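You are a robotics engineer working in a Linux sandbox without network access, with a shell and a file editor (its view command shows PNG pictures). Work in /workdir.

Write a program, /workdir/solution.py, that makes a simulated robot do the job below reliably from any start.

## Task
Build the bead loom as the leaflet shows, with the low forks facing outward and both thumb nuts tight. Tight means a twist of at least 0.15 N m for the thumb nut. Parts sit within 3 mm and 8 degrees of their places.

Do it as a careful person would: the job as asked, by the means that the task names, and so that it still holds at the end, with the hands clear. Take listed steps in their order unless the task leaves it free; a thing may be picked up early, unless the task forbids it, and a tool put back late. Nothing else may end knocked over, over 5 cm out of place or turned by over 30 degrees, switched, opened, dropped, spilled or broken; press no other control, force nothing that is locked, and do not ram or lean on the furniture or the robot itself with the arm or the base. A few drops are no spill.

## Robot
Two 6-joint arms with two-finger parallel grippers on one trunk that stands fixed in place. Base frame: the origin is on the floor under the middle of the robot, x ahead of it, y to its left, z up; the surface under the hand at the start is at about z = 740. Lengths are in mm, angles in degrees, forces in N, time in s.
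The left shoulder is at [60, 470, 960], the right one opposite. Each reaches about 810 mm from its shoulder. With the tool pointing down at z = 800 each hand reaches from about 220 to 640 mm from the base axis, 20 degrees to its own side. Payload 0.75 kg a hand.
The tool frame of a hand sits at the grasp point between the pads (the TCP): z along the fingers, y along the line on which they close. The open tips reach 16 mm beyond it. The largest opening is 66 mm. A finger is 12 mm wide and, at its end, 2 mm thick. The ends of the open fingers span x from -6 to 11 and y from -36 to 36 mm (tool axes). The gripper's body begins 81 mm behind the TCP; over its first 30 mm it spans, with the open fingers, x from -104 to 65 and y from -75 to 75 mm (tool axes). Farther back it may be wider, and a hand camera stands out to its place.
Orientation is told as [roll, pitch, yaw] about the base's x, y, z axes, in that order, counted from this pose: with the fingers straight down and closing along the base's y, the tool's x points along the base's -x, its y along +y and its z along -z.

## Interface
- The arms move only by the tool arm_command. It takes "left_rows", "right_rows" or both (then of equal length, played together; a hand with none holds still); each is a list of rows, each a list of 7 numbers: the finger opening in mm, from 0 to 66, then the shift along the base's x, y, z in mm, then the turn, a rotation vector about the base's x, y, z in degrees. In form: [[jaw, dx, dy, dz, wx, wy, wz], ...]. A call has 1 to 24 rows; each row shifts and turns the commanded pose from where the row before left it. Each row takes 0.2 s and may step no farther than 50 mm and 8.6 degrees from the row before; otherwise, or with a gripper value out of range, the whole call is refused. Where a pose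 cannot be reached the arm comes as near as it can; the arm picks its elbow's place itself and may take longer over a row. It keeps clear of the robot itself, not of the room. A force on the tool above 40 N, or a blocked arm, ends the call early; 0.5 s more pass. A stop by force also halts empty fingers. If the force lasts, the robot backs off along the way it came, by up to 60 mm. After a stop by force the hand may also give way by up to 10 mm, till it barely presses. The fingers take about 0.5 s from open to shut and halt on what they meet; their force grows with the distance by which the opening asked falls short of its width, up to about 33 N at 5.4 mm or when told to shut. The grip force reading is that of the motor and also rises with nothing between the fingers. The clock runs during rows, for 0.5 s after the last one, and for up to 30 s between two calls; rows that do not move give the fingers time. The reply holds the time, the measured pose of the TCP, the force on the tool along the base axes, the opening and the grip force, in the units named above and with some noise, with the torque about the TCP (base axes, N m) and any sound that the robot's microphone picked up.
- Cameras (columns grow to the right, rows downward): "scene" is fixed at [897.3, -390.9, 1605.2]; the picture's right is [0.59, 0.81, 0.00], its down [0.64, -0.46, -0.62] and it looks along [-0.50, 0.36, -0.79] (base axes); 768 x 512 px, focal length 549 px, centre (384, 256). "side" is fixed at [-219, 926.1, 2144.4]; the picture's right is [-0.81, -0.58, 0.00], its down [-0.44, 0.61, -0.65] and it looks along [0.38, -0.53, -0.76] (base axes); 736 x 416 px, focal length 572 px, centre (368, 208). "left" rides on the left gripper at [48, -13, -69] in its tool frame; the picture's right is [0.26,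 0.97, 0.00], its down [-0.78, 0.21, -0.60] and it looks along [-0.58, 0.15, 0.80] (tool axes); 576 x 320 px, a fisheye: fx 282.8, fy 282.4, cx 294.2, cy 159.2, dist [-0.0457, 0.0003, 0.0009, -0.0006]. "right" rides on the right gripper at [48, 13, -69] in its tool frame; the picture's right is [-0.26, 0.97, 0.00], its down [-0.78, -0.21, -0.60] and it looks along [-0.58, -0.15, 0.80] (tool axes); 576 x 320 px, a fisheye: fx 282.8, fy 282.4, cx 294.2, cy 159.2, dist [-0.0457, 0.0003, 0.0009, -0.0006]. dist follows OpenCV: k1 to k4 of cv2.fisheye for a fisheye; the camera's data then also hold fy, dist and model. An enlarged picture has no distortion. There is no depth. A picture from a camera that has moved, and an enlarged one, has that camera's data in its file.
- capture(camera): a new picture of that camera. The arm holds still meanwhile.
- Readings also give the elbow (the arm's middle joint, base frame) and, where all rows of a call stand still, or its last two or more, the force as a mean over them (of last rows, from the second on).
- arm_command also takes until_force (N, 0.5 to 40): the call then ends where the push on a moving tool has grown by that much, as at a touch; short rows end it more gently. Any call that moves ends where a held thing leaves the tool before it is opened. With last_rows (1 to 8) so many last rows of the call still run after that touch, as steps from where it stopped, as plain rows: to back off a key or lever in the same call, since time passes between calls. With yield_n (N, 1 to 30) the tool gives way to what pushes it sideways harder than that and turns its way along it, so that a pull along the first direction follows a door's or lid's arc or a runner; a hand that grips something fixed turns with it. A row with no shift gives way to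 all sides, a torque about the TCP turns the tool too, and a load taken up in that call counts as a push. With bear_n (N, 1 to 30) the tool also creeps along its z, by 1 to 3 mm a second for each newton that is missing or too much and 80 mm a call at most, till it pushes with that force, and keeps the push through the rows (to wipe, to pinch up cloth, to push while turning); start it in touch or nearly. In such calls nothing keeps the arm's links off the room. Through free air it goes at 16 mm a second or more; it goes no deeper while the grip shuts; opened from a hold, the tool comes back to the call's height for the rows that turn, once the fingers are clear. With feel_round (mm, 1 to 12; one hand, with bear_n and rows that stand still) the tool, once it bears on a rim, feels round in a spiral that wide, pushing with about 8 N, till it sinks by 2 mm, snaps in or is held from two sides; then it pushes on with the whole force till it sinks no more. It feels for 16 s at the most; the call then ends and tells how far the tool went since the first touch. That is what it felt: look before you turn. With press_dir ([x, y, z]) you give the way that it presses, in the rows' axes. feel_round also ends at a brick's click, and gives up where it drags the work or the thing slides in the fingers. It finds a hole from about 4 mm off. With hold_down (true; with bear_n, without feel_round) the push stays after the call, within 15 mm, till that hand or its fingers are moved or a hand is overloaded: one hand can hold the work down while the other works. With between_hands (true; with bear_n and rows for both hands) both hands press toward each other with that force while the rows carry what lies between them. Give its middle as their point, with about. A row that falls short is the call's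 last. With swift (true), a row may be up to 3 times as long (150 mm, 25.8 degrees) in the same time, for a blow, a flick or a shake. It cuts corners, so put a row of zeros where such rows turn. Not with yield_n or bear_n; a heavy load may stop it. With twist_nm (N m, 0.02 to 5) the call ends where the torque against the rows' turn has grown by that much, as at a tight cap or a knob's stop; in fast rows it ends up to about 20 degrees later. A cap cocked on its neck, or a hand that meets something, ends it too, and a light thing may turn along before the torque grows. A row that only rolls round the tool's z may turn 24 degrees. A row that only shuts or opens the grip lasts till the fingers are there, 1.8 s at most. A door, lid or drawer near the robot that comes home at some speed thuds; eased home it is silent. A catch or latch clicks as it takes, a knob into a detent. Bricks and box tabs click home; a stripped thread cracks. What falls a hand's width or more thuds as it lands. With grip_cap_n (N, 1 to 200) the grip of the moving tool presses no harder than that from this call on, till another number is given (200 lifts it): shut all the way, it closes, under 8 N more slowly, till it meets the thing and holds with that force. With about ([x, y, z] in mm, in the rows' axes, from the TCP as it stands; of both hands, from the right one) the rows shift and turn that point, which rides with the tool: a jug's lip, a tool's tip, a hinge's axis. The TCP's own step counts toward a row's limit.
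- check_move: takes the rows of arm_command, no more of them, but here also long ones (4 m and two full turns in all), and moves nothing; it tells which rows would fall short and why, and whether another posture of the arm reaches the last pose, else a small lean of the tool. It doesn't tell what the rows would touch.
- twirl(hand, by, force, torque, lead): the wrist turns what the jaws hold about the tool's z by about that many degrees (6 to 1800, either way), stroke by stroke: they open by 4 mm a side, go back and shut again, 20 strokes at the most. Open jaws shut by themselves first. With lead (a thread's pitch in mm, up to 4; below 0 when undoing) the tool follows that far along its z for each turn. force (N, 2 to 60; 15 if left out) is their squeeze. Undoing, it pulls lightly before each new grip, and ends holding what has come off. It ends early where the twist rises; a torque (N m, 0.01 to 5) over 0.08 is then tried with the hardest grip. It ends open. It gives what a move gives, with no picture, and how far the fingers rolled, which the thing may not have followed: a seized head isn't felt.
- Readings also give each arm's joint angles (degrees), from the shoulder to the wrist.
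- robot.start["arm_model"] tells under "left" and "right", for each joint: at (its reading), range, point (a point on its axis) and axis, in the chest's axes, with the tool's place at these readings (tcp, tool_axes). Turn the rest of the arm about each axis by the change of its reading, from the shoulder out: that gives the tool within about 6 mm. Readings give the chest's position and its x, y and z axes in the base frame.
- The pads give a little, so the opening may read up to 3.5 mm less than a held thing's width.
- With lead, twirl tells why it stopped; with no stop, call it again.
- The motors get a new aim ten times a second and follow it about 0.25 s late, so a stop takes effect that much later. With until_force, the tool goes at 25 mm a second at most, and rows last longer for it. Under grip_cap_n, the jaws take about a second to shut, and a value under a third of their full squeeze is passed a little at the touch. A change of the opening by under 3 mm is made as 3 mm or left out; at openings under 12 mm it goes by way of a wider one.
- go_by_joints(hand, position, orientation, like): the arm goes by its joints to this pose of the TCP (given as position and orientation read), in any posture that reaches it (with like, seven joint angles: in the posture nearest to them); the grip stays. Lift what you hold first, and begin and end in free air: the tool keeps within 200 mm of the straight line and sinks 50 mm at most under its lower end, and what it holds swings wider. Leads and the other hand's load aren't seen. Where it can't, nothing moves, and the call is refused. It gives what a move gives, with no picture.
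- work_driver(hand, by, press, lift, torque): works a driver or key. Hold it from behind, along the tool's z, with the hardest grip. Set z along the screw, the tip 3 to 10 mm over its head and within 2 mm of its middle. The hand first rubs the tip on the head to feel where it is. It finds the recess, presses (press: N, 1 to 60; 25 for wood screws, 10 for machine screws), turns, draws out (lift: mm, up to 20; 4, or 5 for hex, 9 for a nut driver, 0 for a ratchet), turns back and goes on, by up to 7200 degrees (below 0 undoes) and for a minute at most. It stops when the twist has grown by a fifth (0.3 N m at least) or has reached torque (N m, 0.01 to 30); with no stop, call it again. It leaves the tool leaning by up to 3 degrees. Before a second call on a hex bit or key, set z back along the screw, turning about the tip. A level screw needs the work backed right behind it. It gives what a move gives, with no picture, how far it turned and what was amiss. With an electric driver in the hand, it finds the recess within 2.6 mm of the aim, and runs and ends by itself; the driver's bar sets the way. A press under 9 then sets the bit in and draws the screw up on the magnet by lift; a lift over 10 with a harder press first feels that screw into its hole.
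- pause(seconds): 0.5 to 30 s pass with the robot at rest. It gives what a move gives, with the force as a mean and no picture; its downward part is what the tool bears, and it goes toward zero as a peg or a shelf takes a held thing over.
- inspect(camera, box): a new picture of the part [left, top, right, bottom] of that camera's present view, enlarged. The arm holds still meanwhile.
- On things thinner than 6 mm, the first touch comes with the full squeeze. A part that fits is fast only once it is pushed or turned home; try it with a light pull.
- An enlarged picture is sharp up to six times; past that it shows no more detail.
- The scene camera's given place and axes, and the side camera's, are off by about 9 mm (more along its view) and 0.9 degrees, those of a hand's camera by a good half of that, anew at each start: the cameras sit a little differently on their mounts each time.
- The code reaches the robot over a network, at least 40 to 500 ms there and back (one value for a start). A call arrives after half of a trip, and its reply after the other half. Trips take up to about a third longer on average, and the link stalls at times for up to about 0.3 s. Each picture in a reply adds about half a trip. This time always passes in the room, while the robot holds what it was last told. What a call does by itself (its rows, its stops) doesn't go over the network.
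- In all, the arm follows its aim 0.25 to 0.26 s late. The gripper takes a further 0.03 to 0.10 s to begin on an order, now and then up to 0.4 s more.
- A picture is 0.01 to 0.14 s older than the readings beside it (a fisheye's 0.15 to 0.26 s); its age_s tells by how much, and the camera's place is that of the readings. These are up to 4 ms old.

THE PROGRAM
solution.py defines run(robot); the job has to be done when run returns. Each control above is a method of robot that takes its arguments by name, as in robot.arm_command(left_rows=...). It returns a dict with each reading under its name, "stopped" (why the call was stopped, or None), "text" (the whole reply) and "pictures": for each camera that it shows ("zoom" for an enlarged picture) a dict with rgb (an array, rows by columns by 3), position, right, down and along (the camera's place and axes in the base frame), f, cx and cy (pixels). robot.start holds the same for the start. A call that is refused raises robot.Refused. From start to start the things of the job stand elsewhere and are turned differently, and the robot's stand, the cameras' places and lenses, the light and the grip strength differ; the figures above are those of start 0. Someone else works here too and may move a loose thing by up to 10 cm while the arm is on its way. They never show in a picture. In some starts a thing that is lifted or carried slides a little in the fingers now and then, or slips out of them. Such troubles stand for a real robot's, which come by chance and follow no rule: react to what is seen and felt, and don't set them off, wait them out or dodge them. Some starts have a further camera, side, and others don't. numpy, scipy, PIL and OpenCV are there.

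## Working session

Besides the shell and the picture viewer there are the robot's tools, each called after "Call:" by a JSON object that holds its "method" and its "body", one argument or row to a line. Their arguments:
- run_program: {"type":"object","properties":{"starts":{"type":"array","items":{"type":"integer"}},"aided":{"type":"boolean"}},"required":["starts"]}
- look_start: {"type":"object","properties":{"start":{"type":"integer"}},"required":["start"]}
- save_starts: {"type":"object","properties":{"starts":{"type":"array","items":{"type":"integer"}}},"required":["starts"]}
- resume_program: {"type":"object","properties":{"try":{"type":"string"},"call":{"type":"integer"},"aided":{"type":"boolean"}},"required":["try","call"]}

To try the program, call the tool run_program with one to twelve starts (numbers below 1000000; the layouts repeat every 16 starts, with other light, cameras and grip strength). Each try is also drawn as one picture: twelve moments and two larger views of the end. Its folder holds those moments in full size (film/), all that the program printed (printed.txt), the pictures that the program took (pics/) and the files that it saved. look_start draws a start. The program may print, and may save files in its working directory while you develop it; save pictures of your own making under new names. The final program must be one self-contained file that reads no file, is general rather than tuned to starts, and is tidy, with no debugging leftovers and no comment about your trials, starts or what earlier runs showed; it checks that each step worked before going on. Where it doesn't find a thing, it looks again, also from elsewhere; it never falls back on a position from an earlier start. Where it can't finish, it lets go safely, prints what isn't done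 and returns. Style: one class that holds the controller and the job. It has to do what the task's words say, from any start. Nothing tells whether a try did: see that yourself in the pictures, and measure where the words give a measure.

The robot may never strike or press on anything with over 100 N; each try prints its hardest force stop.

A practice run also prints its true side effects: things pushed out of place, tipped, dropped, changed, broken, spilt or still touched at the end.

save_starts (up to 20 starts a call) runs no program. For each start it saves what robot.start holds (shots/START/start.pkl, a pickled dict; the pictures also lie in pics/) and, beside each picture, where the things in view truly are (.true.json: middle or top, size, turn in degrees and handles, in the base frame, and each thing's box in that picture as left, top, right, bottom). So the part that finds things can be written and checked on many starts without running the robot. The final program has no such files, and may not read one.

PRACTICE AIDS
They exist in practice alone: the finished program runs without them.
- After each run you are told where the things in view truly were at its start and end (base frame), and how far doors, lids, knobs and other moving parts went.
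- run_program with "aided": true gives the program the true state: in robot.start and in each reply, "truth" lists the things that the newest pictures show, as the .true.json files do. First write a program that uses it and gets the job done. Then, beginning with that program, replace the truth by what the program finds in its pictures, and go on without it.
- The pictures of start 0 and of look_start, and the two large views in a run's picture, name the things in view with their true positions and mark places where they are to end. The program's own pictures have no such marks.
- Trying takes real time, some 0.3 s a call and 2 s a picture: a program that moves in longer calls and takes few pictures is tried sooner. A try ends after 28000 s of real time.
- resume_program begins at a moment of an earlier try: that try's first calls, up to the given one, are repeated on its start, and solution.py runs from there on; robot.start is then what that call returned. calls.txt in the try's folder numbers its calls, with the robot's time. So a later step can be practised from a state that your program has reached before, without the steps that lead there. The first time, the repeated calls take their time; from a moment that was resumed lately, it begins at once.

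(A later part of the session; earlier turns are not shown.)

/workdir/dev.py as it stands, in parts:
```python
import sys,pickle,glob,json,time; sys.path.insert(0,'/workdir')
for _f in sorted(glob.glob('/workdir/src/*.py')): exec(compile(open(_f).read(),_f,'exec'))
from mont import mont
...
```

```bash
cd /workdir; cat src/e_plan.py src/f_class.py src/g_skills.py
```

```text
# --------------------------------------------------------------------------- grips and room

def grip_pose(point, spin, lean, roll=0.0):
    """The tool at a point of a part: spun about the part's z, leaning about the line on which the fingers close."""
    return frame(point, about_z(spin) @ about_x(roll) @ about_y(lean) @ TOOL_DOWN)


def grip(pose, width, cost, lean):
    """A way to hold a part; the further the hand leans, the more it costs."""
    return Record(pose=pose, width=width, cost=cost + (lean / 30) ** 2)


def round_grips(height, width, leans):
    """Grips across a round part, with the fingertips at about this height."""
    return [grip(shifted(grip_pose((0, 0, height), 0, lean), about_y(lean) @ UP * (16 - abs(lean) / 5) + UP * abs(lean) / 9),
                 width, 0, lean) for lean in leans]


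def upright_grips():
    grips = []
    for lean in range(-45, 46, 9):
        back = about_y(lean) @ UP
        for spin in (0, 180):
            grips.append(grip(shifted(grip_pose((0, 0, 20), spin, lean), about_z(spin) @ back * 12), 12, 0.3 * (spin > 0), lean))
            grips.append(grip(shifted(grip_pose((4, 0, 26), spin + 90, lean), about_z(spin + 90) @ back * 9), 56, 1.5, lean))
    return grips


def shaft_grips(width):
    return [grip(shifted(grip_pose((0, 0, 0), 90, lean), about_z(90) @ about_y(lean) @ UP * 8), width, 0, lean)
            for lean in range(-30, 31, 10)]


def spins():
    return [(flat(0, 0, 0, angle), 0.0) for angle in range(0, 360, 15)]


def rolls():
    return [(frame(axes=about_y(angle) @ about_z(end)), 0.0) for angle in range(0, 360, 9) for end in (0, 180)]


def kind(shape, grips=(), turns=((np.eye(4), 0.0),), sure=0.5):
    """A sort of thing: its shape, its grips, the turns that leave it the same, and the least score of a true sighting."""
    return Record(shape=shape, grips=grips, turns=turns, sure=sure)


def kinds():
    leans = range(-48, 49, 8)
    return {
        "base": kind(base_shape()),
        "block": kind(block_shape()),
        "cradle": kind(cradle_shape(), sure=0.4),
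        "spool": kind(spool_shape(), round_grips(12, 33, leans), spins(), 0.4),
        "nut": kind(nut_shape(), round_grips(3, 24, leans), spins(), 0.4),
        "cup": kind(cup_shape(), round_grips(12, 42, leans), spins(), 0.4),
        "upright": kind(upright_shape(), upright_grips(), sure=0.45),
        "roller": kind(shaft_shape(10.8, 42.5, 5), shaft_grips(22), rolls(), 0.35),
        "bar": kind(shaft_shape(6, 42, 2.5), shaft_grips(12), rolls(), 0.3),
    }


def distances(points, bulks):
    """For each point the distance to the nearest bulk, below zero inside one."""
    beyond = abs(points[:, None] - bulks[:, :3]) - bulks[:, 3:6]
    sideways = np.linalg.norm(np.maximum(beyond[..., :2], 0), axis=-1) + np.minimum(beyond[..., :2].max(-1), 0) - bulks[:, 6]
    outside = np.hypot(np.maximum(sideways, 0), np.maximum(beyond[..., 2], 0))
    return (outside + np.minimum(np.maximum(sideways, beyond[..., 2]), 0)).min(1)


def reach_strain(arm, wrists):
    """What it costs to hold the wrist at these places: nothing well within reach, infinite beyond it."""
    offset = np.asarray(wrists) - arm.shoulder
    span = np.linalg.norm(offset, axis=-1)
    drop = np.maximum(-offset[..., 2] - 10, 0) * 0.35
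    spare = arm.upper + arm.fore - span - drop
    return np.where((spare > 11) & (span > 230), np.maximum(60 - spare, 0) ** 2 / 1200, np.inf)


def strain(arm, pose):
    """What it costs to hold the tool at a pose: reach, joint limits and a straight wrist count."""
    cost = float(reach_strain(arm, pose[:3, 3] - pose[:3, 2] * arm.hand))
    if cost < np.inf:
        q = joint_angles(arm, pose)
        spare = np.minimum(q - arm.limits[0], arm.limits[1] - q)
        if spare[1:3].min() < 2.5 or spare[3:].min() < 10 or q[4] < 14 or abs(q[3]) > 110:
            return np.inf
        cost += (max(35 - q[4], 0) / 20) ** 2 + (q[5] / 300) ** 2 + (q[3] / 100) ** 2
    return cost


def within_reach(arm, pose):
    wrist = pose[:3, 3] - pose[:3, 2] * arm.hand - arm.shoulder
    return shifted(pose, unit(wrist) * min(arm.upper + arm.fore - 11 - length(wrist), 0))


# --------------------------------------------------------------------------- the robot at its job

WIDE_LENS = [60, 0, 516, 320]
JOINT_PLAY = np.array([0.3, 0.7, 0.4, 0.05, 0.05, 0.25])
JOINT_STIFFNESS = np.array([0.7, 1.6, 2.9, 0.2, 0.6, 0.26])
SLACK = spread(0.5, 0.5, 0.5, 0.12, 0.12, 0.12)
MODEL_ERROR = spread(0.12, 0.12, 0.12, 0.1, 0.1, 0.1)
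ROW_SHIFT, ROW_TURN, ROWS = 42.0, 8.0, 24


class Setback(Exception):
    """A step did not work out."""


def read_pose(reading, name):
    roll, pitch, yaw = reading[name + "_orientation"]
    return frame(reading[name + "_position"], about_z(yaw) @ about_y(pitch) @ about_x(roll) @ TOOL_DOWN)


class LoomBuilder:
    """Keeps one Gaussian belief about arms, cameras and parts, moves the arms by it, and builds the loom."""

    def __init__(self, robot):
        self.robot = robot
        self.mean, self.doubt = np.zeros(0), np.zeros((0, 0))
        self.kinds = kinds()
        self.things = []
        self.arms = [self.new_arm(name) for name in ("left", "right")]
        self.cameras = [Record(name=name, picture=picture, slot=self.unknown(spread(8, 8, 10, 0.8, 0.8, 0.8)))
                        for name, picture in robot.start["pictures"].items() if name in ("scene", "side")]
        self.base = self.new_thing("base", "base")
        self.block = self.new_thing("block", "parts block")
        self.cradle = self.new_thing("cradle", "bar cradle")
        self.spools = {colour: self.new_thing("spool", colour + " spool") for colour in STUDS}
        self.nuts = [self.new_thing("nut", "thumb nut") for _ in STUDS]
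        self.cup = self.new_thing("cup", "bead cup")
        self.uprights = [self.new_thing("upright", "upright") for _ in SOCKETS]
        self.rollers = [self.new_thing("roller", "warp roller") for _ in range(2)]
        self.bars = [self.new_thing("bar", "spring bar") for _ in range(2)]
        self.front, self.back = 300.0, 750.0

    # ----------------------------------------------------------------------- belief

    def unknown(self, doubt):
        """Adds six unknowns to the belief and gives their indices."""
        slot = np.arange(6) + len(self.mean)
        self.mean, self.doubt = np.r_[self.mean, np.zeros(6)], np.pad(self.doubt, (0, 6))
        self.loosen(slot, doubt)
        return slot

    def loosen(self, slot, doubt, memory=1.0):
        """Adds doubt to six unknowns, of whose past value only the given share is kept."""
        self.mean[slot] *= memory
        self.doubt[slot] *= memory
        self.doubt[:, slot] *= memory
        self.doubt[np.ix_(slot, slot)] += doubt

    def new_arm(self, name):
        start = self.robot.start
        arm = arm_geometry(name, start)
        arm.zeros = self.unknown(spread(0.7, 0.8, 1.0, 2.0, 2.0, 2.5))
        arm.mount = self.unknown(spread(5, 5, 5, 0.3, 0.3, 0.3))
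        arm.eye = self.unknown(spread(5, 5, 7, 0.6, 0.6, 0.6))
        arm.slack = self.unknown(SLACK)
        arm.read = read_pose(start, name)
        arm.q = joint_angles(arm, arm.read)
        arm.aim, arm.centre, arm.looked = arm.q.copy(), np.zeros(6), arm.q.copy()
        arm.jaw = arm.opening = start[name + "_width"]
        arm.lens, arm.held = None, None
        return arm

    def new_thing(self, sort, name):
        thing = Record(name=name, sort=sort, kind=self.kinds[sort], slot=self.unknown(np.eye(6)), rest=None, parent=None,
                       holder=None, done=False)
        self.things.append(thing)
        return thing

    def put(self, thing, rest, doubt, parent=None, holder=None):
        """Believes anew that the thing rests at this pose: on the table, on a parent or in a hand."""
        if thing.holder:
            thing.holder.held = None
        if holder:
            holder.held = thing
        thing.rest, thing.parent, thing.holder = rest, parent, holder
        self.loosen(thing.slot, doubt, 0.0)

    def tool(self, arm, q=None, mean=None):
        """Where the tool truly is when the joints read q."""
        mean = self.mean if mean is None else mean
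        pose = tool_pose(arm, (arm.q if q is None else q) + mean[arm.zeros])
        return nudged(self.mounting(arm, mean) @ pose, mean[arm.slack])

    @staticmethod
    def mounting(arm, mean):
        return nudged(frame(arm.shoulder), mean[arm.mount]) @ frame(-arm.shoulder)

    def readings_for(self, arm, pose):
        """What the joints read when the tool truly is at the pose."""
        bare = inverse(self.mounting(arm, self.mean)) @ nudged(pose, -self.mean[arm.slack])
        return joint_angles(arm, bare) - self.mean[arm.zeros]

    def pose(self, thing, mean=None):
        mean = self.mean if mean is None else mean
        own = nudged(thing.rest, mean[thing.slot])
        if thing.holder:
            return self.tool(thing.holder, None, mean) @ own
        return self.pose(thing.parent, mean) @ own if thing.parent else own

    def in_hand(self, thing):
        return nudged(thing.rest, self.mean[thing.slot])

    def family(self, thing):
        return [thing] + [other for other in self.things if other.parent is thing]

    def known(self):
        return [thing for thing in self.things if thing.rest is not None]

    # ----------------------------------------------------------------------- looking

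    def look(self, arm):
        """A view from a hand's camera."""
        picture = self.robot.inspect(camera=arm.name, box=WIDE_LENS)["pictures"]["zoom"]
        if arm.lens is None:
            arm.lens = inverse(arm.read) @ camera_pose(picture)
        memory = math.exp(-length(arm.q - arm.looked) / 40)
        self.loosen(arm.slack, SLACK * (1 - memory ** 2), memory)
        arm.looked = arm.q
        view = view_of(picture, None)
        view.place = lambda mean: self.tool(arm, None, mean) @ nudged(arm.lens, mean[arm.eye])
        view.arm = arm
        return view

    def look_from(self, camera, box):
        """An enlarged view from a fixed camera."""
        picture = self.robot.inspect(camera=camera.name, box=[int(edge) for edge in box])["pictures"]["zoom"]
        view, given = view_of(picture, None), camera_pose(picture)
        view.place = lambda mean: nudged(given, mean[camera.slot])
        view.arm = None
        return view

    def blockers(self, view, spared):
        """The solids that may hide something from the view: the arms and all things but the spared ones."""
        solids = []
        for arm in self.arms:
            solids += placed(hand_solids(round(arm.opening)), self.tool(arm))
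            if arm is not view.arm:
                elbow, wrist, _ = skeleton(arm, arm.q)
                corners = np.array(list(itertools.product((-32, 32), repeat=3)))
                solids += [hull(np.vstack([corners + a, corners + b])) for a, b in ((arm.shoulder, elbow), (elbow, wrist))]
        for thing in self.known():
            if not any(thing is other for other in spared):
                solids += placed(thing.kind.shape.solids, self.pose(thing))
        return solids

    def sight(self, view, shape, where, blockers):
        """Fits a shape whose pose is where(mean) to the view, without changing the belief."""
        view.pose = view.place(self.mean)
        expected = where(self.mean)
        slopes = np.zeros((6, len(self.mean)))
        for index in range(0, len(self.mean), 6):
            for offset, step in enumerate([None] + list(np.eye(6))):
                mean = self.mean.copy()
                mean[index:index + 6] += 0.01 * (np.arange(1, 7) ** 0.5 if step is None else step)
                twist = twist_between(expected, view.pose @ inverse(view.place(mean)) @ where(mean)) / 0.01
                if step is not None:
                    slopes[:, index + offset - 1] = twist
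                elif abs(twist).max() < 1e-4:
                    break
        doubt = slopes @ self.doubt @ slopes.T + MODEL_ERROR
        fit = locate(view, shape, expected, doubt, blockers)
        fit.doubt, fit.slopes, fit.twist = doubt, slopes, twist_between(expected, fit.pose)
        fit.surprise = math.sqrt(fit.twist @ np.linalg.solve(doubt, fit.twist))
        return fit

    def learn(self, fit):
        gain = self.doubt @ fit.slopes.T @ np.linalg.inv(fit.doubt)
        settled = np.linalg.inv(np.linalg.inv(fit.doubt) + fit.weight)
        self.mean = self.mean + gain @ fit.twist
        self.doubt = self.doubt - gain @ (fit.doubt - settled) @ gain.T

    def observe(self, view, thing, whole=False):
        """Measures a thing, or with whole also what it carries, in a view; tells whether it was seen where it is believed."""
        members = self.family(thing) if whole else [thing]
        shape = assembly([(member.kind.shape, inverse(self.pose(thing)) @ self.pose(member)) for member in members])
        shape.pitch = thing.kind.shape.pitch
        blockers = self.blockers(view, members)
        fit = self.sight(view, shape, lambda mean: self.pose(thing, mean), blockers)
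        if fit.count < 20 or fit.score < thing.kind.sure:
            return False
        self.learn(fit)
        return True

    def see_fingers(self, arm):
        """Learns from the fingers' edges how the camera sits on the hand."""
        fit = self.sight(self.look(arm), finger_shape(arm.opening), lambda mean: self.tool(arm, None, mean), [])
        if fit.score > 0.7:
            self.learn(fit)
        return fit.score > 0.7

    # ----------------------------------------------------------------------- moving

    def note(self, reading):
        for arm in self.arms:
            arm.read = read_pose(reading, arm.name)
            arm.q, arm.opening = joint_angles(arm, arm.read), reading[arm.name + "_width"]
            arm.force = np.array(reading[arm.name + "_force"])

    def play(self, arm, aims, rest=0, **options):
        """Moves the arm's aim through these joint angles; tells whether it ran to the end."""
        rows = []
        for start, end in zip([arm.aim] + list(aims), aims):
            count, excess = 1, 2.0
            while excess > 1:
                poses = [tool_pose(arm, q) for q in np.linspace(start, end, count + 1)]
                steps = np.array([twist_between(a, b) for a, b in zip(poses, poses[1:])])
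                excess = max(np.linalg.norm(steps[:, :3], axis=1).max() / ROW_SHIFT,
                             np.linalg.norm(steps[:, 3:], axis=1).max() / ROW_TURN)
                count = math.ceil(count * excess)
            rows += steps.tolist()
        rows = [[float(arm.jaw)] + row for row in rows + [[0.0] * 6] * rest]
        before = arm.q
        for first in range(0, len(rows), ROWS):
            reading = self.robot.arm_command(**{arm.name + "_rows": rows[first:first + ROWS]}, **options)
            self.note(reading)
            if reading["stopped"] or "out of reach" in reading["text"]:
                arm.aim = arm.q + arm.centre
                return False
        if len(aims):
            arm.aim = aims[-1]
        lag, moved = arm.aim - arm.q, arm.q - before
        arm.centre = np.where(abs(moved) > 0.15, lag - np.sign(moved) * JOINT_PLAY,
                              np.clip(arm.centre, lag - JOINT_PLAY, lag + JOINT_PLAY))
        return True

    def aim_for(self, arm, q, start):
        """The aim under which the joints, coming from start, stop at q in spite of friction and sag."""
        way = q - start
        share = np.clip(abs(way) / 0.08, 0, 1) ** 2
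        return q + share * (arm.centre + np.sign(way) * JOINT_PLAY) + (1 - share) * (arm.aim - arm.q)

    def steer(self, arm, pose, rest=0):
        """A short move through free air."""
        if not self.play(arm, [self.aim_for(arm, self.readings_for(arm, within_reach(arm, pose)), arm.q)], rest):
            raise Setback("the arm was stopped")

    def set_jaw(self, arm, opening):
        arm.jaw = float(np.clip(opening, 0, 66))
        self.play(arm, [], 2)

    def clearance(self, arm, pose, opening, obstacles, load=None):
        """The least distance from the hand, and its load, to the obstacles, the table and the leaflet at the back."""
        points = hand_points(round(opening), arm.side)
        points = carry(pose, points if load is None else np.vstack([points, load]))
        points = points[points[:, 2] < TABLE + 330]
        if not len(points):
            return 100.0
        least = (self.back + 0.35 * (points[:, 2] - TABLE) - points[:, 0]).min()
        points = points[points[:, 2] < TABLE + 135]
        for place, bulks, size in obstacles if len(points) else ():
            near = points[np.linalg.norm(points - place[:3, 3], axis=1) < size + 30]
            if len(near):
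                least = min(least, distances(carry(inverse(place), near), bulks).min())
        return min(least, points[:, 2].min(initial=np.inf) - TABLE + 4)

    def obstacles(self, spared=()):
        things = [thing for thing in self.known() if not thing.holder and not any(thing is other for other in spared)]
        return [(self.pose(thing), thing.kind.shape.bulks,
                 np.linalg.norm(abs(thing.kind.shape.bulks[:, :3]) + thing.kind.shape.bulks[:, 3:6], axis=1).max()
                 + thing.kind.shape.bulks[:, 6].max()) for thing in things]

    def travel(self, arm, pose, rest=0):
        """Goes up, across and down to a pose, as low as the things on the table allow."""
        for other in self.arms:
            if other is not arm:
                self.park(other)
        self.fly(arm, pose)
        self.steer(arm, pose, rest)

    def fly(self, arm, pose):
        obstacles, start = self.obstacles(), self.tool(arm)
        load = carry(self.in_hand(arm.held), arm.held.kind.shape.edges[::6, :3]) if arm.held else None
        opening = arm.opening if arm.held else max(arm.jaw, arm.opening)
        for height in np.arange(min(start[2, 3], pose[2, 3]), TABLE + 330, 20):
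            ends = [self.readings_for(arm, within_reach(arm, shifted(end, UP * max(height - end[2, 3], 0))))
                    for end in (start, pose)]
            count = int(abs(ends[1] - ends[0]) @ (0.5, 0.4, 0.3, 0.2, 0.2, 0.1)) + 3
            if all(self.clearance(arm, self.tool(arm, q), opening, obstacles, load) > 22 for q in np.linspace(*ends, count)):
                break
        last = self.readings_for(arm, within_reach(arm, shifted(pose, UP * min(max(height - pose[2, 3], 0), 15))))
        stops = [arm.q, ends[0], ends[1], last]
        aims = [self.aim_for(arm, q, before) for before, q in zip(stops, stops[1:]) if abs(q - before).max() > 0.3]
        if aims and not self.play(arm, aims):
            raise Setback("the arm was stopped on its way")

    def park(self, arm):
        home = frame(arm.shoulder + (230, -20 * arm.side, 20), TOOL_DOWN)
        if length(self.tool(arm)[:3, 3] - home[:3, 3]) > 40:
            self.fly(arm, home)

    def sink(self, arm, goal, point, step, gain=0.6):
        """Lowers the tool by a step while the wrist, whose joints have the least play, keeps a point of it over its goal."""
        slopes = jacobian(arm, arm.q)
        tool = self.tool(arm)
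        slopes[:3] += np.cross(slopes[3:].T * RADIAN, tool[:3, :3] @ point).T
        change = np.linalg.solve(slopes, [0, 0, -step, 0, 0, 0])
        change[3:5] += np.linalg.solve(slopes[:2, 3:5], gain * (carry(goal, point) - carry(tool, point))[:2])
        centre = arm.centre
        if not self.play(arm, [arm.aim + change]):
            raise Setback("the arm was stopped")
        arm.centre = centre + 0.6 * (arm.centre - centre)

    def miss(self, arm, goal, point):
        """How far a point of the tool lies beside and above its goal."""
        offset = carry(self.tool(arm), point) - carry(goal, point)
        return length(offset[:2]), offset[2]

    def settle(self, arm, goal, point, height, tolerance):
        """Comes down to this height above the goal with the point right over it."""
        for _ in range(16):
            beside, above = self.miss(arm, goal, point)
            left = above - height
            if left < 0.7 and beside < tolerance:
                return True
            if left > 22 or beside > 5 or left < -2.5:
                self.steer(arm, shifted(goal, UP * (height + max(left / 2.5, 9))))
            else:
                self.sink(arm, goal, point, np.clip(left - 0.3, 0, max(1.5, 0.4 * left)))
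        return False

    # ----------------------------------------------------------------------- taking and placing

    def pose_cost(self, arm, pose, opening, obstacles):
        """What it costs to bring the hand down to a pose and take it away again."""
        cost = strain(arm, pose)
        if cost < np.inf:
            room = min(self.clearance(arm, shifted(pose, UP * lift), opening, obstacles) for lift in (0, 25, 50))
            cost += np.inf if room < 3 else max(12 - room, 0) ** 2 / 30
        return cost

    def best_turn(self, arm, thing, place, hold, obstacles, as_seat):
        """Of the poses that are all the same for a symmetric thing, the cheapest one for this grip, with its cost."""
        options = []
        for turn, _ in thing.kind.turns:
            tool = place @ turn @ hold.pose
            if tool[2, 2] < -0.6:
                options.append((strain(arm, tool) + (angle_between(tool[:3, 2], -UP) / 42) ** 2, tool, place @ turn))
        best = np.inf, None
        for rough, tool, pose in sorted(options, key=lambda option: option[0]):
            if rough >= best[0]:
                break
            opening = min(hold.width + (12 if as_seat else 18), 66)
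            cost = rough - strain(arm, tool) + self.pose_cost(arm, tool, opening, obstacles)
            if cost < best[0]:
                best = cost, pose
        return best

    def plan(self, thing, seat, arms=None, grips=None):
        """The cheapest arm and grip that serve both to take the thing and to set it at its seat, or None."""
        obstacles, best = self.obstacles([thing]), None
        for arm in arms or self.arms:
            for hold in sorted(grips or thing.kind.grips, key=lambda option: option.cost):
                if best and hold.cost >= best.cost:
                    break
                placing, end = self.best_turn(arm, thing, seat, hold, obstacles, True)
                if placing < np.inf:
                    taking, start = self.best_turn(arm, thing, self.pose(thing), hold, obstacles, False)
                    cost = hold.cost + placing + 0.6 * taking
                    if cost < (best.cost if best else np.inf):
                        best = Record(arm=arm, grip=hold, cost=cost, start=inverse(self.pose(thing)) @ start,
                                      end=inverse(seat) @ end)
        return best

    def take(self, thing, plan):
        """Looks at the thing from close by, grips it as planned and lifts it clear."""
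        arm, hold = plan.arm, plan.grip
        arm.jaw = 66.0
        self.travel(arm, shifted(self.pose(thing) @ plan.start @ hold.pose, UP * 70), 1)
        view = self.look(arm)
        if thing.parent:
            self.observe(view, thing.parent, whole=True)
        if not self.observe(view, thing):
            raise Setback(f"the {thing.name} is not where it was")
        place = self.pose(thing) @ plan.start
        goal = place @ hold.pose
        arm.jaw = min(hold.width + 18, 66.0)
        self.steer(arm, shifted(goal, UP * 48))
        self.settle(arm, goal, np.array([0, 0, 10.0]), 0, 1.2)
        self.set_jaw(arm, 0)
        if abs(arm.opening + 1.2 - hold.width) > 3.5:
            self.set_jaw(arm, hold.width + 18)
            self.rise(arm, 60)
            raise Setback(f"the grip on the {thing.name} missed")
        rest = inverse(self.tool(arm)) @ place
        rest[1, 3] -= carry(rest, hold.pose[:3, 3])[1]
        self.put(thing, rest, spread(1, 0.6, 0.8, 2, 2, 2), holder=arm)
        self.rise(arm, 45)

    def rise(self, arm, height):
        start = self.tool(arm)
        for share in (0.2, 0.45, 1.0):
            self.steer(arm, shifted(start, UP * height * share))

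    def let_go(self, arm, parent, height=50):
        thing = arm.held
        pose = self.pose(thing)
        self.set_jaw(arm, arm.opening + 13)
        self.put(thing, inverse(self.pose(parent)) @ pose if parent else pose, spread(1.5, 1.5, 2, 2, 2, 2), parent)
        self.rise(arm, height)

    def hover(self, arm, seat, point, depth):
        """Brings the held thing to just above its seat on the base, looking at both on the way."""
        thing = arm.held

        def goal():
            return self.pose(self.base) @ seat @ inverse(self.in_hand(thing))

        self.travel(arm, shifted(goal(), UP * (depth + 45)), 1)
        for height in (depth + 14, depth + 2):
            view = self.look(arm)
            self.observe(view, self.base)
            if not self.observe(view, thing):
                raise Setback(f"the {thing.name} is not seen in the hand")
            self.steer(arm, shifted(goal(), UP * (height + 10)))
            self.settle(arm, goal(), carry(self.in_hand(thing), point), height, 0.4 if height < depth + 5 else 1.5)
        return goal()
```

```bash
cd /workdir; python3 - <<'E'
s=open('dev.py').read()
s=s.replace("for _f in sorted(glob.glob('/workdir/src/*.py')): exec(compile(open(_f).read(),_f,'exec'))",
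"_src=''.join(open(_f).read() for _f in sorted(glob.glob('/workdir/src/*.py'))); open('/workdir/build.py','w').write(_src); exec(compile(_src,'/workdir/build.py','exec'))")
open('dev.py','w').write(s)
E
cat > lg.sh <<'E'
#!/bin/bash
cat $(ls -d /workdir/runs/* | tail -${1:-1} | head -1)/log.txt
E
chmod +x lg.sh; python3 -c "import solution" && echo ok; cat mont.py; cat lay.py; ls runs; ls shots/9 shots/9/pics
```

```text
ok
import sys, cv2, numpy as np
def mont(ims, cols, w=None):
    if w: ims=[cv2.resize(i,(w,int(i.shape[0]*w/i.shape[1])),interpolation=cv2.INTER_AREA if w<i.shape[1] else cv2.INTER_CUBIC) for i in ims]
    h=max(i.shape[0] for i in ims); ww=max(i.shape[1] for i in ims)
    rows=(len(ims)+cols-1)//cols
    out=np.zeros((rows*h,cols*ww,3),np.uint8)
    for k,i in enumerate(ims):
        out[(k//cols)*h:(k//cols)*h+i.shape[0],(k%cols)*ww:(k%cols)*ww+i.shape[1]]=i
    return out
if __name__=='__main__':
    out,cols,w=sys.argv[1],int(sys.argv[2]),int(sys.argv[3])
    ims=[]
    for f in sys.argv[4:]:
        im=cv2.imread(f)
        ims.append(im)
    cv2.imwrite(out,mont(ims,cols,w or None))
import json,glob,numpy as np,pickle
def layout(s):
    th={}
    for f in sorted(glob.glob(f'/workdir/shots/{s}/pics/*.true.json')):
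        for t in json.load(open(f))['things']:
            th[(t['name'],tuple(t['centre']))]=t
    return list(th.values())
if __name__=='__main__':
    for s in range(16):
        L=layout(s); st=pickle.load(open(f'shots/{s}/start.pkl','rb'))
        print(s,len(L),list(st['pictures']),np.round(st['pictures']['scene']['position']),' '.join(f"{t['name'].split()[-1] if 'spool' not in t['name'] else t['name'].split()[0]}({t['centre'][0]:.0f},{t['centre'][1]:.0f}"+(f",{t['yaw']:.0f})" if t['size'][0]>100 else ')') for t in L if t['name'] not in('loom upright','warp roller','spring bar')))
002_start2
003_start0
004_start0
005_start0
006_start0
007_start3
008_start0
009_start5
010_start5
011_start0
012_start9
shots/9:
pics
start.pkl

shots/9/pics:
000_left.json
000_left.png
000_left.true.json
000_right.json
000_right.png
000_right.true.json
000_scene.json
000_scene.png
000_scene.true.json
000_side.json
000_side.png
000_side.true.json
```

Call:
{"method": "run_program", "body": {
  "starts": [9],
  "aided": true
}}

```text
start 9: the program ran to its end; ended at 540 s after 318 calls; force stops 0; side effects: w loom upright is still touched; picture: runs/013_start9/film.png
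truly, at the start (base frame, mm): loom base middle [401.0, -8.0, 773.0], turned -92.0 degrees; loom upright middle [493.0, 377.0, 790.0], turned -91.0 degrees; loom upright middle [421.0, 378.0, 790.0], turned -91.0 degrees; loom upright middle [491.0, 281.0, 790.0], turned -91.0 degrees; loom upright middle [419.0, 282.0, 790.0], turned -91.0 degrees; warp roller middle [489.0, -250.0, 761.0], turned -108.0 degrees; spring bar middle [473.0, -298.0, 759.0], turned -108.0 degrees; warp roller middle [458.0, -345.0, 761.0], turned -108.0 degrees; spring bar middle [442.0, -393.0, 759.0], turned -108.0 degrees; teal thread spool middle [301.0, 212.0, 758.0], turned 159.0 degrees; red thread spool middle [556.0, -170.0, 758.0], turned -88.0 degrees; bead cup middle [274.0, -282.0, 754.0], turned -170.0 degrees; thumb nut middle [293.0, 323.0, 746.0], turned 46.0 degrees; thumb nut middle [266.0, -465.0, 746.0], turned -118.0 degrees; parts block middle [456.0, 333.0, 749.0], turned -91.0 degrees; bar cradle middle [465.0, -322.0, 751.0], turned -108.0 degrees
truly, at the end (base frame, mm): loom base middle [400.0, -5.0, 773.0], turned -92.0 degrees; loom upright middle [492.0, 377.0, 790.0], turned -91.0 degrees; loom upright middle [387.0, 122.0, 792.0], turned 88.0 degrees; loom upright middle [491.0, 281.0, 790.0], turned -91.0 degrees; loom upright middle [419.0, 282.0, 790.0], turned -91.0 degrees; warp roller middle [489.0, -250.0, 761.0], turned -108.0 degrees; spring bar middle [473.0, -298.0, 759.0], turned -108.0 degrees; warp roller middle [458.0, -345.0, 761.0], turned -108.0 degrees; spring bar middle [442.0, -393.0, 759.0], turned -108.0 degrees; teal thread spool middle [341.0, 66.0, 778.0], turned 147.0 degrees; red thread spool middle [339.0, 0.0,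 778.0], turned -62.0 degrees; bead cup middle [338.0, -69.0, 767.0], turned -152.0 degrees; thumb nut middle [341.0, 66.0, 808.0], turned -167.0 degrees; thumb nut middle [266.0, -465.0, 746.0], turned -118.0 degrees; parts block middle [455.0, 333.0, 749.0], turned -91.0 degrees; bar cradle middle [465.0, -322.0, 751.0], turned -108.0 degrees
```

```bash
cd /workdir; ./lg.sh | cut -c1-230; ls runs/013_start9
```

```text
[4]   fit1 pic1  score 0.94 n 165 sur 1.3 [ 2.2  4.8  4.8  0.2 -0.  -0.1]
[6]   fit2 pic2  score 0.92 n 162 sur 0.9 [-0.1 -0.1  0.2 -0.  -0.  -0.1]
[8]   fit3 pic3  score 0.95 n 167 sur 2.0 [-6.6 -1.4  6.2  0.3 -0.5  0.2]
[10]   fit4 pic4  score 0.94 n 166 sur 1.6 [-0.   0.2  0.2  0.1 -0.1  0. ]
[13]   fit5 pic5 base score 0.82 n 298 sur 4.2 [-10.    1.1 -13.    5.8  -4.1  -7.6]
[16]   fit6 pic6 base score 0.88 n 245 sur 3.2 [ 7.   2.9 -0.5  1.1 -1.5  1.1]
[19]   fit7 pic7 base score 0.86 n 273 sur 4.4 [ 0.3 -3.6  1.5 -0.3 -0.3  0. ]
[23]   fit8 pic8 base score 0.82 n 259 sur 1.2 [-0.6 -4.9 -2.6 -1.3  0.1  1.3]
[26]   fit9 pic9 base score 0.89 n 263 sur 1.7 [-2.8  2.7 -0.2  0.5  0.3  0.4]
[29]   fit10 pic10 base score 0.88 n 247 sur 0.9 [ 0.2 -0.7 -0.5 -0.1 -0.1  0. ]
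[29] plan teal spool ('left', np.float64(0.0), 33, array([0., 0., 0.]), array([55., 41., 81., -0., 58., -7.])) 0.0 s
[33]   fit11 pic11 teal spool score 0.65 n 107 sur 2.0 [ 3.3 -0.2 -0.6 -0.1 -0.4 -0. ]
[42]   settle True 0 [0.73 0.05] rot [-0.5  0.5  1.5] 8 calls
[46] width 32.9
[49]   fit12 pic12 base score 0.83 n 199 sur 0.9 [-0.6 -0.2 -0.1  0.   0.1 -0.1]
[49]   fit13 pic12 teal spool(held) score 0.72 n 151 sur 0.9 [-0.1 -0.3 -0.5 -0.7 -0.4  0. ]
[54]   settle True 63 [ 1.14 63.67] rot [ 0.1 -0.5 -0.2] 4 calls
[55]   fit14 pic13 base score 0.85 n 179 sur 1.1 [-0.2 -0.3  0.1  0.1 -0.  -0. ]
[55]   fit15 pic13 teal spool(held) score 0.71 n 152 sur 0.1 [-0.  0. -0.  0.  0.  0.]
[72]   settle False 51 [ 4.21 60.82] rot [-0.4 -1.  -0.3] 16 calls
[74]    down 4.21 60.8 [1.  0.3 0.9] lag [ 0.49  0.08 -0.39 -0.7   0.26  0.72]
[75]    down 2.14 59.7 [-1.   1.2  2.2] lag [ 0.44  0.16 -0.25 -0.69  0.01  0.72]
[76]    down 0.35 56.9 [ 1.6 -3.4  2.3] lag [ 0.46  0.33 -0.63 -0.73  0.28  0.86]
[77]    down 0.8 55.3 [0.2 0.  2.5] lag [ 0.45  0.4  -0.56 -0.75  0.29  0.86]
[78]    down 0.71 53.5 [ 1.  -1.2  2.1] lag [ 0.45  0.56 -0.7  -0.77  0.48  0.95]
[79]    down 1.56 49.6 [-2.1  2.8  1.3] lag [ 0.38  0.35 -0.62 -0.94  0.16  0.89]
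[80]    down 1.58 47.3 [-1.9  3.1  1.9] lag [ 0.45  0.34 -0.58 -1.21 -0.09  1.01]
[81]    down 1.21 45.5 [-0.2  1.6  1.8] lag [ 0.43  0.33 -0.4  -1.22 -0.14  1.1 ]
[82]    down 1.01 43.4 [ 0.9 -0.6  3.5] lag [ 0.44  0.31 -0.28 -1.24 -0.14  1.12]
[83]    down 0.91 41.8 [ 1.  -0.8  2.7] lag [ 0.47  0.41 -0.27 -1.26 -0.15  1.16]
[84]    down 0.56 32.9 [ 1.  -3.   2.5] lag [ 0.47  0.54 -0.71 -1.24  0.27  1.2 ]
[85]    down 0.39 24.8 [ 0.5 -1.8  3.5] lag [ 0.51  0.37 -0.39 -1.33  0.05  1.51]
[86]    down 0.19 17.7 [ 1.4 -1.8  2.7] lag [ 0.51  0.46 -0.38 -1.35 -0.07  1.43]
[87]    down 0.24 10.7 [ 1.5 -1.4  3. ] lag [ 0.53  0.64 -0.51 -1.36 -0.02  1.45]
[95]   fit16 pic18 teal spool score 0.84 n 115 sur 1.4 [ 0.9 -0.8  0.2 -1.8 -1.6 -0. ]
[95] plan red spool ('right', np.float64(0.24), 33, array([ 0., -8.,  0.]), array([59., 45., 75., -0., 52.,  1.])) 0.2 s
[99]   fit17 pic19 red spool score 0.72 n 130 sur 1.2 [-0.5 -0.5 -0.  -0.1 -0.3 -0.1]
[107]   settle True 0 [ 0.34 -0.36] rot [ 0.6  0.3 -0.8] 7 calls
[111] width 32.9
[114]   fit18 pic20 base score 0.81 n 183 sur 0.8 [ 0.7  0.4  0.4 -0.  -0.  -0.1]
[114]   fit19 pic20 red spool(held) score 0.75 n 156 sur 2.0 [ 0.6  1.7 -0.5  0.6 -0.1 -0. ]
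[119]   settle True 63 [ 0.92 61.29] rot [-0.4 -0.8  0.8] 4 calls
[120]   fit20 pic21 base score 0.86 n 194 sur 1.0 [-0.  -0.  -0.3 -0.1  0.  -0. ]
[120]   fit21 pic21 red spool(held) score 0.72 n 155 sur 0.3 [-0.   0.   0.1 -0.  -0.  -0. ]
[129]   settle True 51 [ 0.36 51.54] rot [ 0.   0.9 -0.6] 8 calls
[131]    down 0.36 51.5 [-3.4 -4.1  1.6] lag [ 0.25  0.65 -0.35 -1.61 -0.94  0.94]
[132]    down 0.37 48.3 [-4.  -3.1  2.4] lag [ 0.33  0.58 -0.36 -1.67 -0.94  1.02]
[133]    down 0.65 47.1 [-2.4 -3.3  3.9] lag [ 0.41  0.62 -0.17 -1.79 -1.18  1.15]
[134]    down 0.81 46.9 [-2.8 -2.8  6.2] lag [ 0.39  0.78 -0.   -1.78 -1.4   1.12]
[135]    down 2.06 46.4 [-2.  -3.6  6.8] lag [ 0.35  0.89  0.16 -1.78 -1.37  1.09]
[136]    down 1.47 40.7 [-0.8  0.7  2.2] lag [ 0.37  0.67 -0.06 -1.89 -1.03  1.07]
[137]    down 0.46 32.4 [-0.9 -0.4  3.9] lag [ 0.37  0.69 -0.14 -1.89 -1.17  1.07]
[138]    down 0.6 27.4 [-1.5 -1.3  7.2] lag [ 0.34  1.12 -0.35 -1.88 -1.19  1.03]
[139]    down 0.7 17.1 [-1.4 -0.7  4.6] lag [ 0.33  0.96 -0.53 -1.89 -0.95  1.03]
[140]    down 0.62 8.4 [-1.2 -1.   3.1] lag [ 0.34  0.93 -0.63 -1.89 -0.72  1.05]
[141]    down 0.72 2.4 [-1.1  1.   7.1] lag [ 0.35  1.22 -0.78 -1.91 -0.77  1.17]
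[142]    down 0.58 2.1 [0.2 1.1 8.2] lag [ 0.35  1.49 -0.87 -1.89 -0.75  1.05]
[143]    down 0.92 1.4 [-1.9 -2.   9.1] lag [ 0.35  1.64 -0.88 -1.91 -0.68  1.17]
[144]    down 1.13 1.3 [-2.3 -3.7 10.7] lag [ 0.32  1.78 -0.89 -1.83 -0.72  1.39]
[152]   fit22 pic26 red spool score 0.84 n 124 sur 1.2 [ 0.2 -0.   1.6  0.2 -1.7 -0. ]
[152] plan bead cup ('right', np.float64(1.7), 42, array([0., 0., 0.]), array([55., 40., 84.,  0., 55., -3.])) 0.3 s
[155]   fit23 pic27 bead cup score 0.87 n 137 sur 1.3 [-0.4 -0.3 -1.2  0.1 -0.1  0. ]
[163]   settle True 0 [ 0.15 -0.04] rot [ 1.1 -1.1  1.4] 7 calls
[167] width 41.3
[170]   fit24 pic28 base score 0.88 n 191 sur 1.4 [-0.5  0.2 -0.1 -0.2  0.1  0. ]
[170]   fit25 pic28 bead cup(held) score 0.83 n 146 sur 1.6 [-0.3  0.  -1.3  0.5 -0.1 -0. ]
[178]   settle True 21 [ 1.08 19.07] rot [ 0.3 -0.6  0. ] 7 calls
[179]   fit26 pic29 base score 0.90 n 182 sur 1.2 [ 0.1  0.2  0.3 -0.  -0.1 -0. ]
[179]   fit27 pic29 bead cup(held) score 0.82 n 147 sur 0.3 [-0.  -0.  -0.  -0.1 -0.   0. ]
[191]   settle True 9 [0.22 7.72] rot [-0.7  0.3  0.5] 11 calls
[193]    down 0.22 7.7 [ 2.   4.2 -0.1] lag [ 0.53  0.63 -0.96 -1.49 -0.02  1.45]
[194]    down 0.07 7.4 [1.6 3.2 0.7] lag [ 0.53  0.91 -1.   -1.48 -0.18  1.45]
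[195]    down 0.29 6.3 [-2.1 -1.8  1.8] lag [ 0.55  1.08 -1.01 -1.47 -0.35  1.47]
[196]    down 0.27 3.2 [-1.5 -1.   2.8] lag [ 0.55  0.93 -0.86 -1.46 -0.45  1.36]
[197]    down 0.11 1.5 [-0.8 -1.1  3.2] lag [ 0.52  1.02 -0.86 -1.46 -0.54  1.34]
[198]    down 0.18 0.2 [-2.7 -2.4  6.1] lag [ 0.54  1.18 -0.89 -1.48 -0.57  1.36]
[205]   fit28 pic34 bead cup score 0.92 n 124 sur 0.8 [-0.7  0.1  0.7  1.1 -0.4 -0. ]
[205] plan upright ('left', np.float64(0.24), 12, array([0., 0., 0.]), array([ 47.,  39.,  85.,   0.,  56., 135.])) 0.0 s
[209]   fit29 pic35 parts block score 0.75 n 548 sur 2.2 [ 4.4  1.4 -0.5  0.5 -0.1  0.1]
[209]   fit30 pic35 upright score 0.75 n 103 sur 0.5 [ 0.1 -0.1  0.1  0.1 -0.1 -0.3]
[216]   settle True 0 [0.9  0.65] rot [-0.8 -0.4  1.3] 6 calls
[220] width 11.1
[224]   fit31 pic36 base score 0.92 n 109 sur 1.3 [ 0.3  0.7 -0.  -0.   0.   0. ]
[224]   fit32 pic36 upright(held) score 0.70 n 111 sur 1.4 [-0.2 -1.1  0.1  0.1  0.2  1.7]
[232]   settle True 27 [ 1.29 25.48] rot [-0.  -0.9 -0.7] 7 calls
[233]   fit33 pic37 base score 0.91 n 91 sur 1.2 [ 0.1  0.2 -0.1 -0.1 -0.1  0. ]
[233]   fit34 pic37 upright(held) score 0.71 n 111 sur 0.8 [-0.1  0.1  0.   0.1  0.1  0.1]
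[244]   settle True 15 [ 0.39 13.45] rot [-0.1  0.2  0.4] 10 calls
[246]    down 0.39 13.4 [-0.5  0.   1.7] lag [-0.66  0.15 -0.55  1.02 -0.39 -0.82]
[247]    down 0.76 13.0 [-0.2  0.   2.4] lag [-0.66  0.36 -0.5   0.95 -0.49 -0.79]
[248]    down 0.66 12.7 [-1.2  0.1  6.1] lag [-0.65  0.59 -0.45  0.92 -0.78 -0.83]
[249]    down 0.38 7.5 [-0.5  1.3  2.8] lag [-0.6   0.2  -0.31  0.87 -0.73 -0.68]
[250]    down 0.5 6.8 [-0.3  1.2  3.4] lag [-0.6   0.48 -0.43  0.86 -0.74 -0.66]
[251]    down 0.34 0.5 [-0.7 -0.8  6.6] lag [-0.59  0.51 -0.37  0.77 -0.88 -0.5 ]
[258]   fit35 pic42 upright score 0.67 n 108 sur 0.5 [-0.1  0.4 -0.6  0.4 -0.1 -0.4]
[258] plan thumb nut ('left', np.float64(0.69), 24, array([0., 0., 0.]), array([55., 38., 80.,  0., 62., 23.])) 0.0 s
[261]   fit36 pic43 thumb nut score 0.78 n 61 sur 1.3 [ 2.   0.9  0.9 -0.  -0.  -0. ]
[268]   settle True 0 [ 0.68 -0.96] rot [-0.8 -0.7  1.7] 6 calls
[272] width 22.4
[275]   fit37 pic44 base score 0.80 n 152 sur 2.5 [ 1.1 -0.7 -0.5  0.1  0.  -0.1]
[275]   fit38 pic44 thumb nut(held) score 0.87 n 72 sur 2.1 [-0.5  0.1 -1.6  0.3 -1.   0. ]
[280]   settle True 18 [ 0.78 18.52] rot [-0.5 -0.3  0.3] 4 calls
[281]   fit39 pic45 base score 0.78 n 165 sur 1.0 [ 0.2  0.1 -0.1 -0.1  0.1  0.1]
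[281]   fit40 pic45 thumb nut(held) score 0.89 n 71 sur 0.7 [ 0.1  0.  -0.2  0.1  0.  -0. ]
[298]   settle False 6 [1.15 4.66] rot [-0.1 -0.  -0.3] 16 calls
[300]    down 1.15 4.7 [ 2.8 -4.3  0.4] lag [ 0.14  0.39 -1.26 -0.28  0.92  0.55]
[301]    down 0.16 3.3 [ 2.9 -5.   1.2] lag [ 0.14  0.67 -1.54 -0.37  1.    0.53]
[302]    down 0.8 3.1 [ 1.6 -2.9  3.5] lag [ 0.08  0.85 -1.39 -0.31  0.84  0.36]
[303]    down 0.85 2.9 [0.3 0.3 4.3] lag [ 0.13  1.04 -1.24 -0.47  0.45  0.52]
[304]    down 0.94 2.8 [-1.   0.4  7.9] lag [ 0.1   1.3  -1.23 -0.45  0.26  0.4 ]
[305]    down 0.84 2.7 [-1.3  1.1 10.4] lag [ 0.1   1.54 -1.16 -0.46 -0.05  0.45]
[306]    down 0.65 2.3 [-3.2  4.5 12.9] lag [ 0.11  1.77 -1.15 -0.48 -0.29  0.48]
[307]    down 1.75 0.2 [-2.4  5.8 11.7] lag [ 0.11  1.7  -0.94 -0.39 -0.24  0.54]
[310]   !! twirl the arm has no room for the strokes ['fingers rolled: 203.0', 'strokes: 5', 'stopped: the arm has no room for the strokes']
[310] [338.84  64.   814.96] 22.7
[313]   !! twirl None ['fingers rolled: 13.0', 'strokes: 3']
[313] [340.58  63.63 785.15] 65.9
[316]   !! twirl None ['fingers rolled: 3.0', 'strokes: 3']
[316] [339.82  62.36 780.4 ] 65.9
[318] left zeros [-2.07 -0.03 -0.27  7.91 -1.1   0.88] mount [-3.38  7.76 -1.75 -0.38 -0.11  0.37] eye [ 2.26 -4.35  4.69  0.34 -0.01 -0.02]
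[318] right zeros [ 0.31  0.21 -0.04 -0.77 -0.99  2.42] mount [-1.99 -0.94 -0.35  0.15  0.07  0.06] eye [-7.28  1.62  5.75  0.22  0.63  0.2 ]
[318] base [400.7  -8.2 740. ] [ -0.    0.  -92.1]
[318] parts block [458.2 333.3 740. ] [  0.    0.  -90.7]
[318] bar cradle [ 465.5 -321.5  740. ] [   0.    0. -108.]
[318] teal spool [342.4  61.3 759.8] [ -0.3  -2.6 -61.9]
[318] red spool [339.1  -2.8 760.6] [ 0.3 -1.5 57.8]
[318] thumb nut [340.8  62.7 761. ] [ -0.2  -2.2 125.5]
[318] thumb nut [ 266. -465.  740.] [   0.    0. -118.]
[318] bead cup [337.9 -71.8 751.9] [ 0.4 -0.4 58.3]
[318] upright [493.6 284.8 758. ] [  0.    0.  -90.7]
[318] upright [421.6 285.7 758. ] [  0.    0.  -90.7]
[318] upright [494.8 380.8 758. ] [  0.    0.  -90.7]
[318] upright [385.3 114.8 758. ] [ 0.3 -0.1 88. ]
[318] warp roller [ 488.7 -250.2  761. ] [   0.    0. -108.]
[318] warp roller [ 457.8 -345.3  761. ] [   0.    0. -108.]
[318] spring bar [ 473.2 -297.7  759. ] [   0.    0. -108.]
[318] spring bar [ 442.3 -392.8  759. ] [   0.    0. -108.]
calls.txt
film
film.png
fits
log.pkl
log.txt
pics
printed.txt
snap_014_teal.jpg
snap_015_teal.jpg
snap_016_teal.jpg
snap_017_teal.jpg
snap_022_red.jpg
snap_023_red.jpg
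snap_024_red.jpg
snap_025_red.jpg
snap_030_cup.jpg
snap_031_cup.jpg
snap_032_cup.jpg
snap_033_cup.jpg
snap_038_up.jpg
snap_039_up.jpg
snap_040_up.jpg
snap_041_up.jpg
snap_046_nut.jpg
snap_047_nut.jpg
snap_048_nut.jpg
snap_049_nut.jpg
snap_050_twirl.jpg
snap_051_twirl.jpg
snap_052_twirl.jpg
snap_053_twirl.jpg
snap_054_twirl.jpg
snap_055_twirl.jpg
solution.py
```

View /workdir/runs/013_start9/film.png

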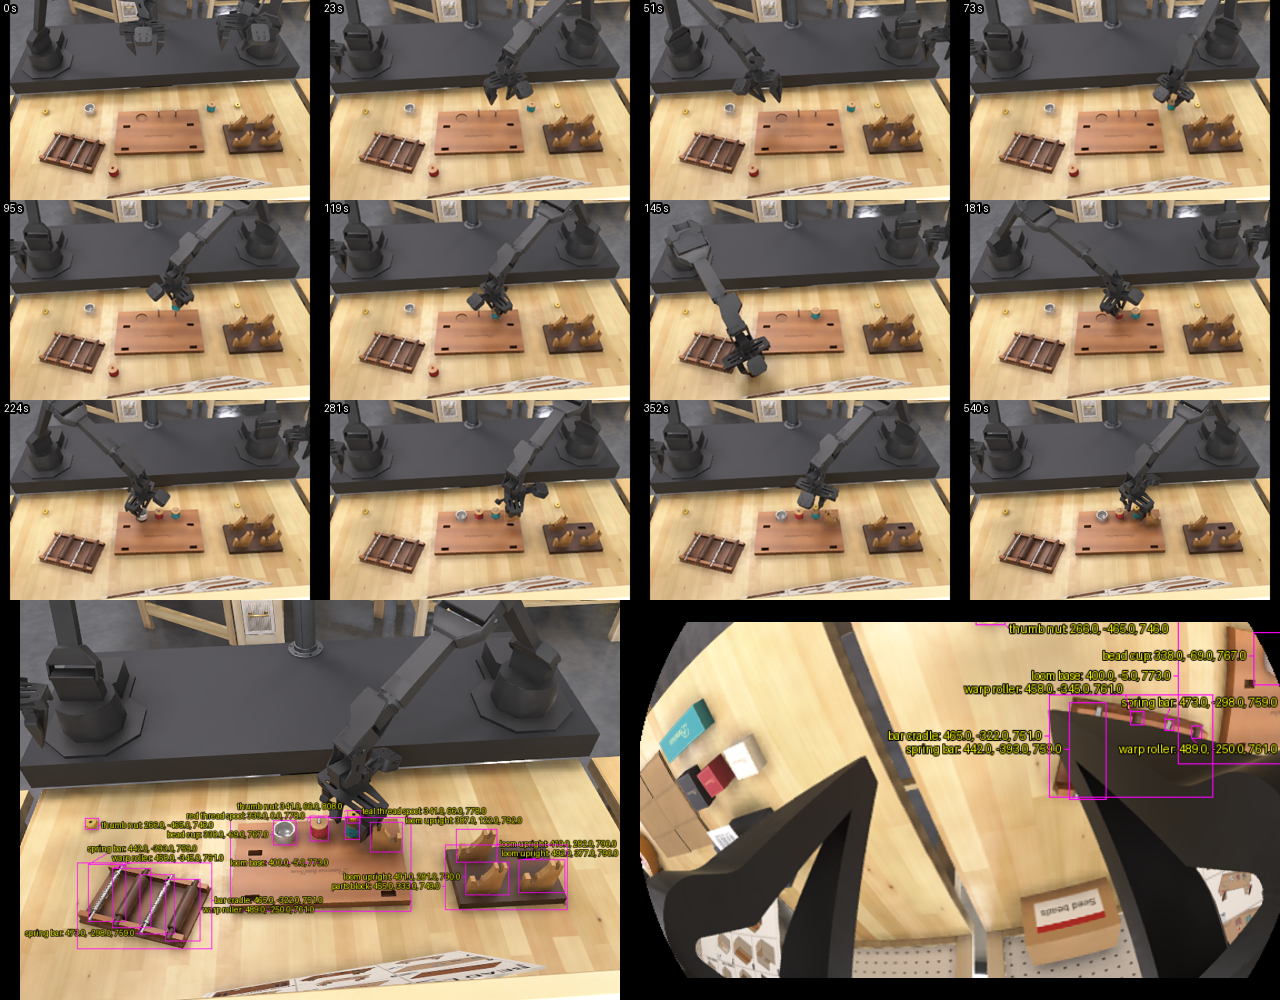

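```bash
cd /workdir; R=runs/013_start9; python3 mont.py v/a.jpg 4 420 $R/snap_04[6-9]* $R/snap_05*; grep -n -i "twirl" $R/calls.txt | cut -c1-300; cat $R/printed.txt | head
```

```text
310:310 397.2 s twirl
313:313 473.9 s twirl
316:316 539.3 s twirl
```

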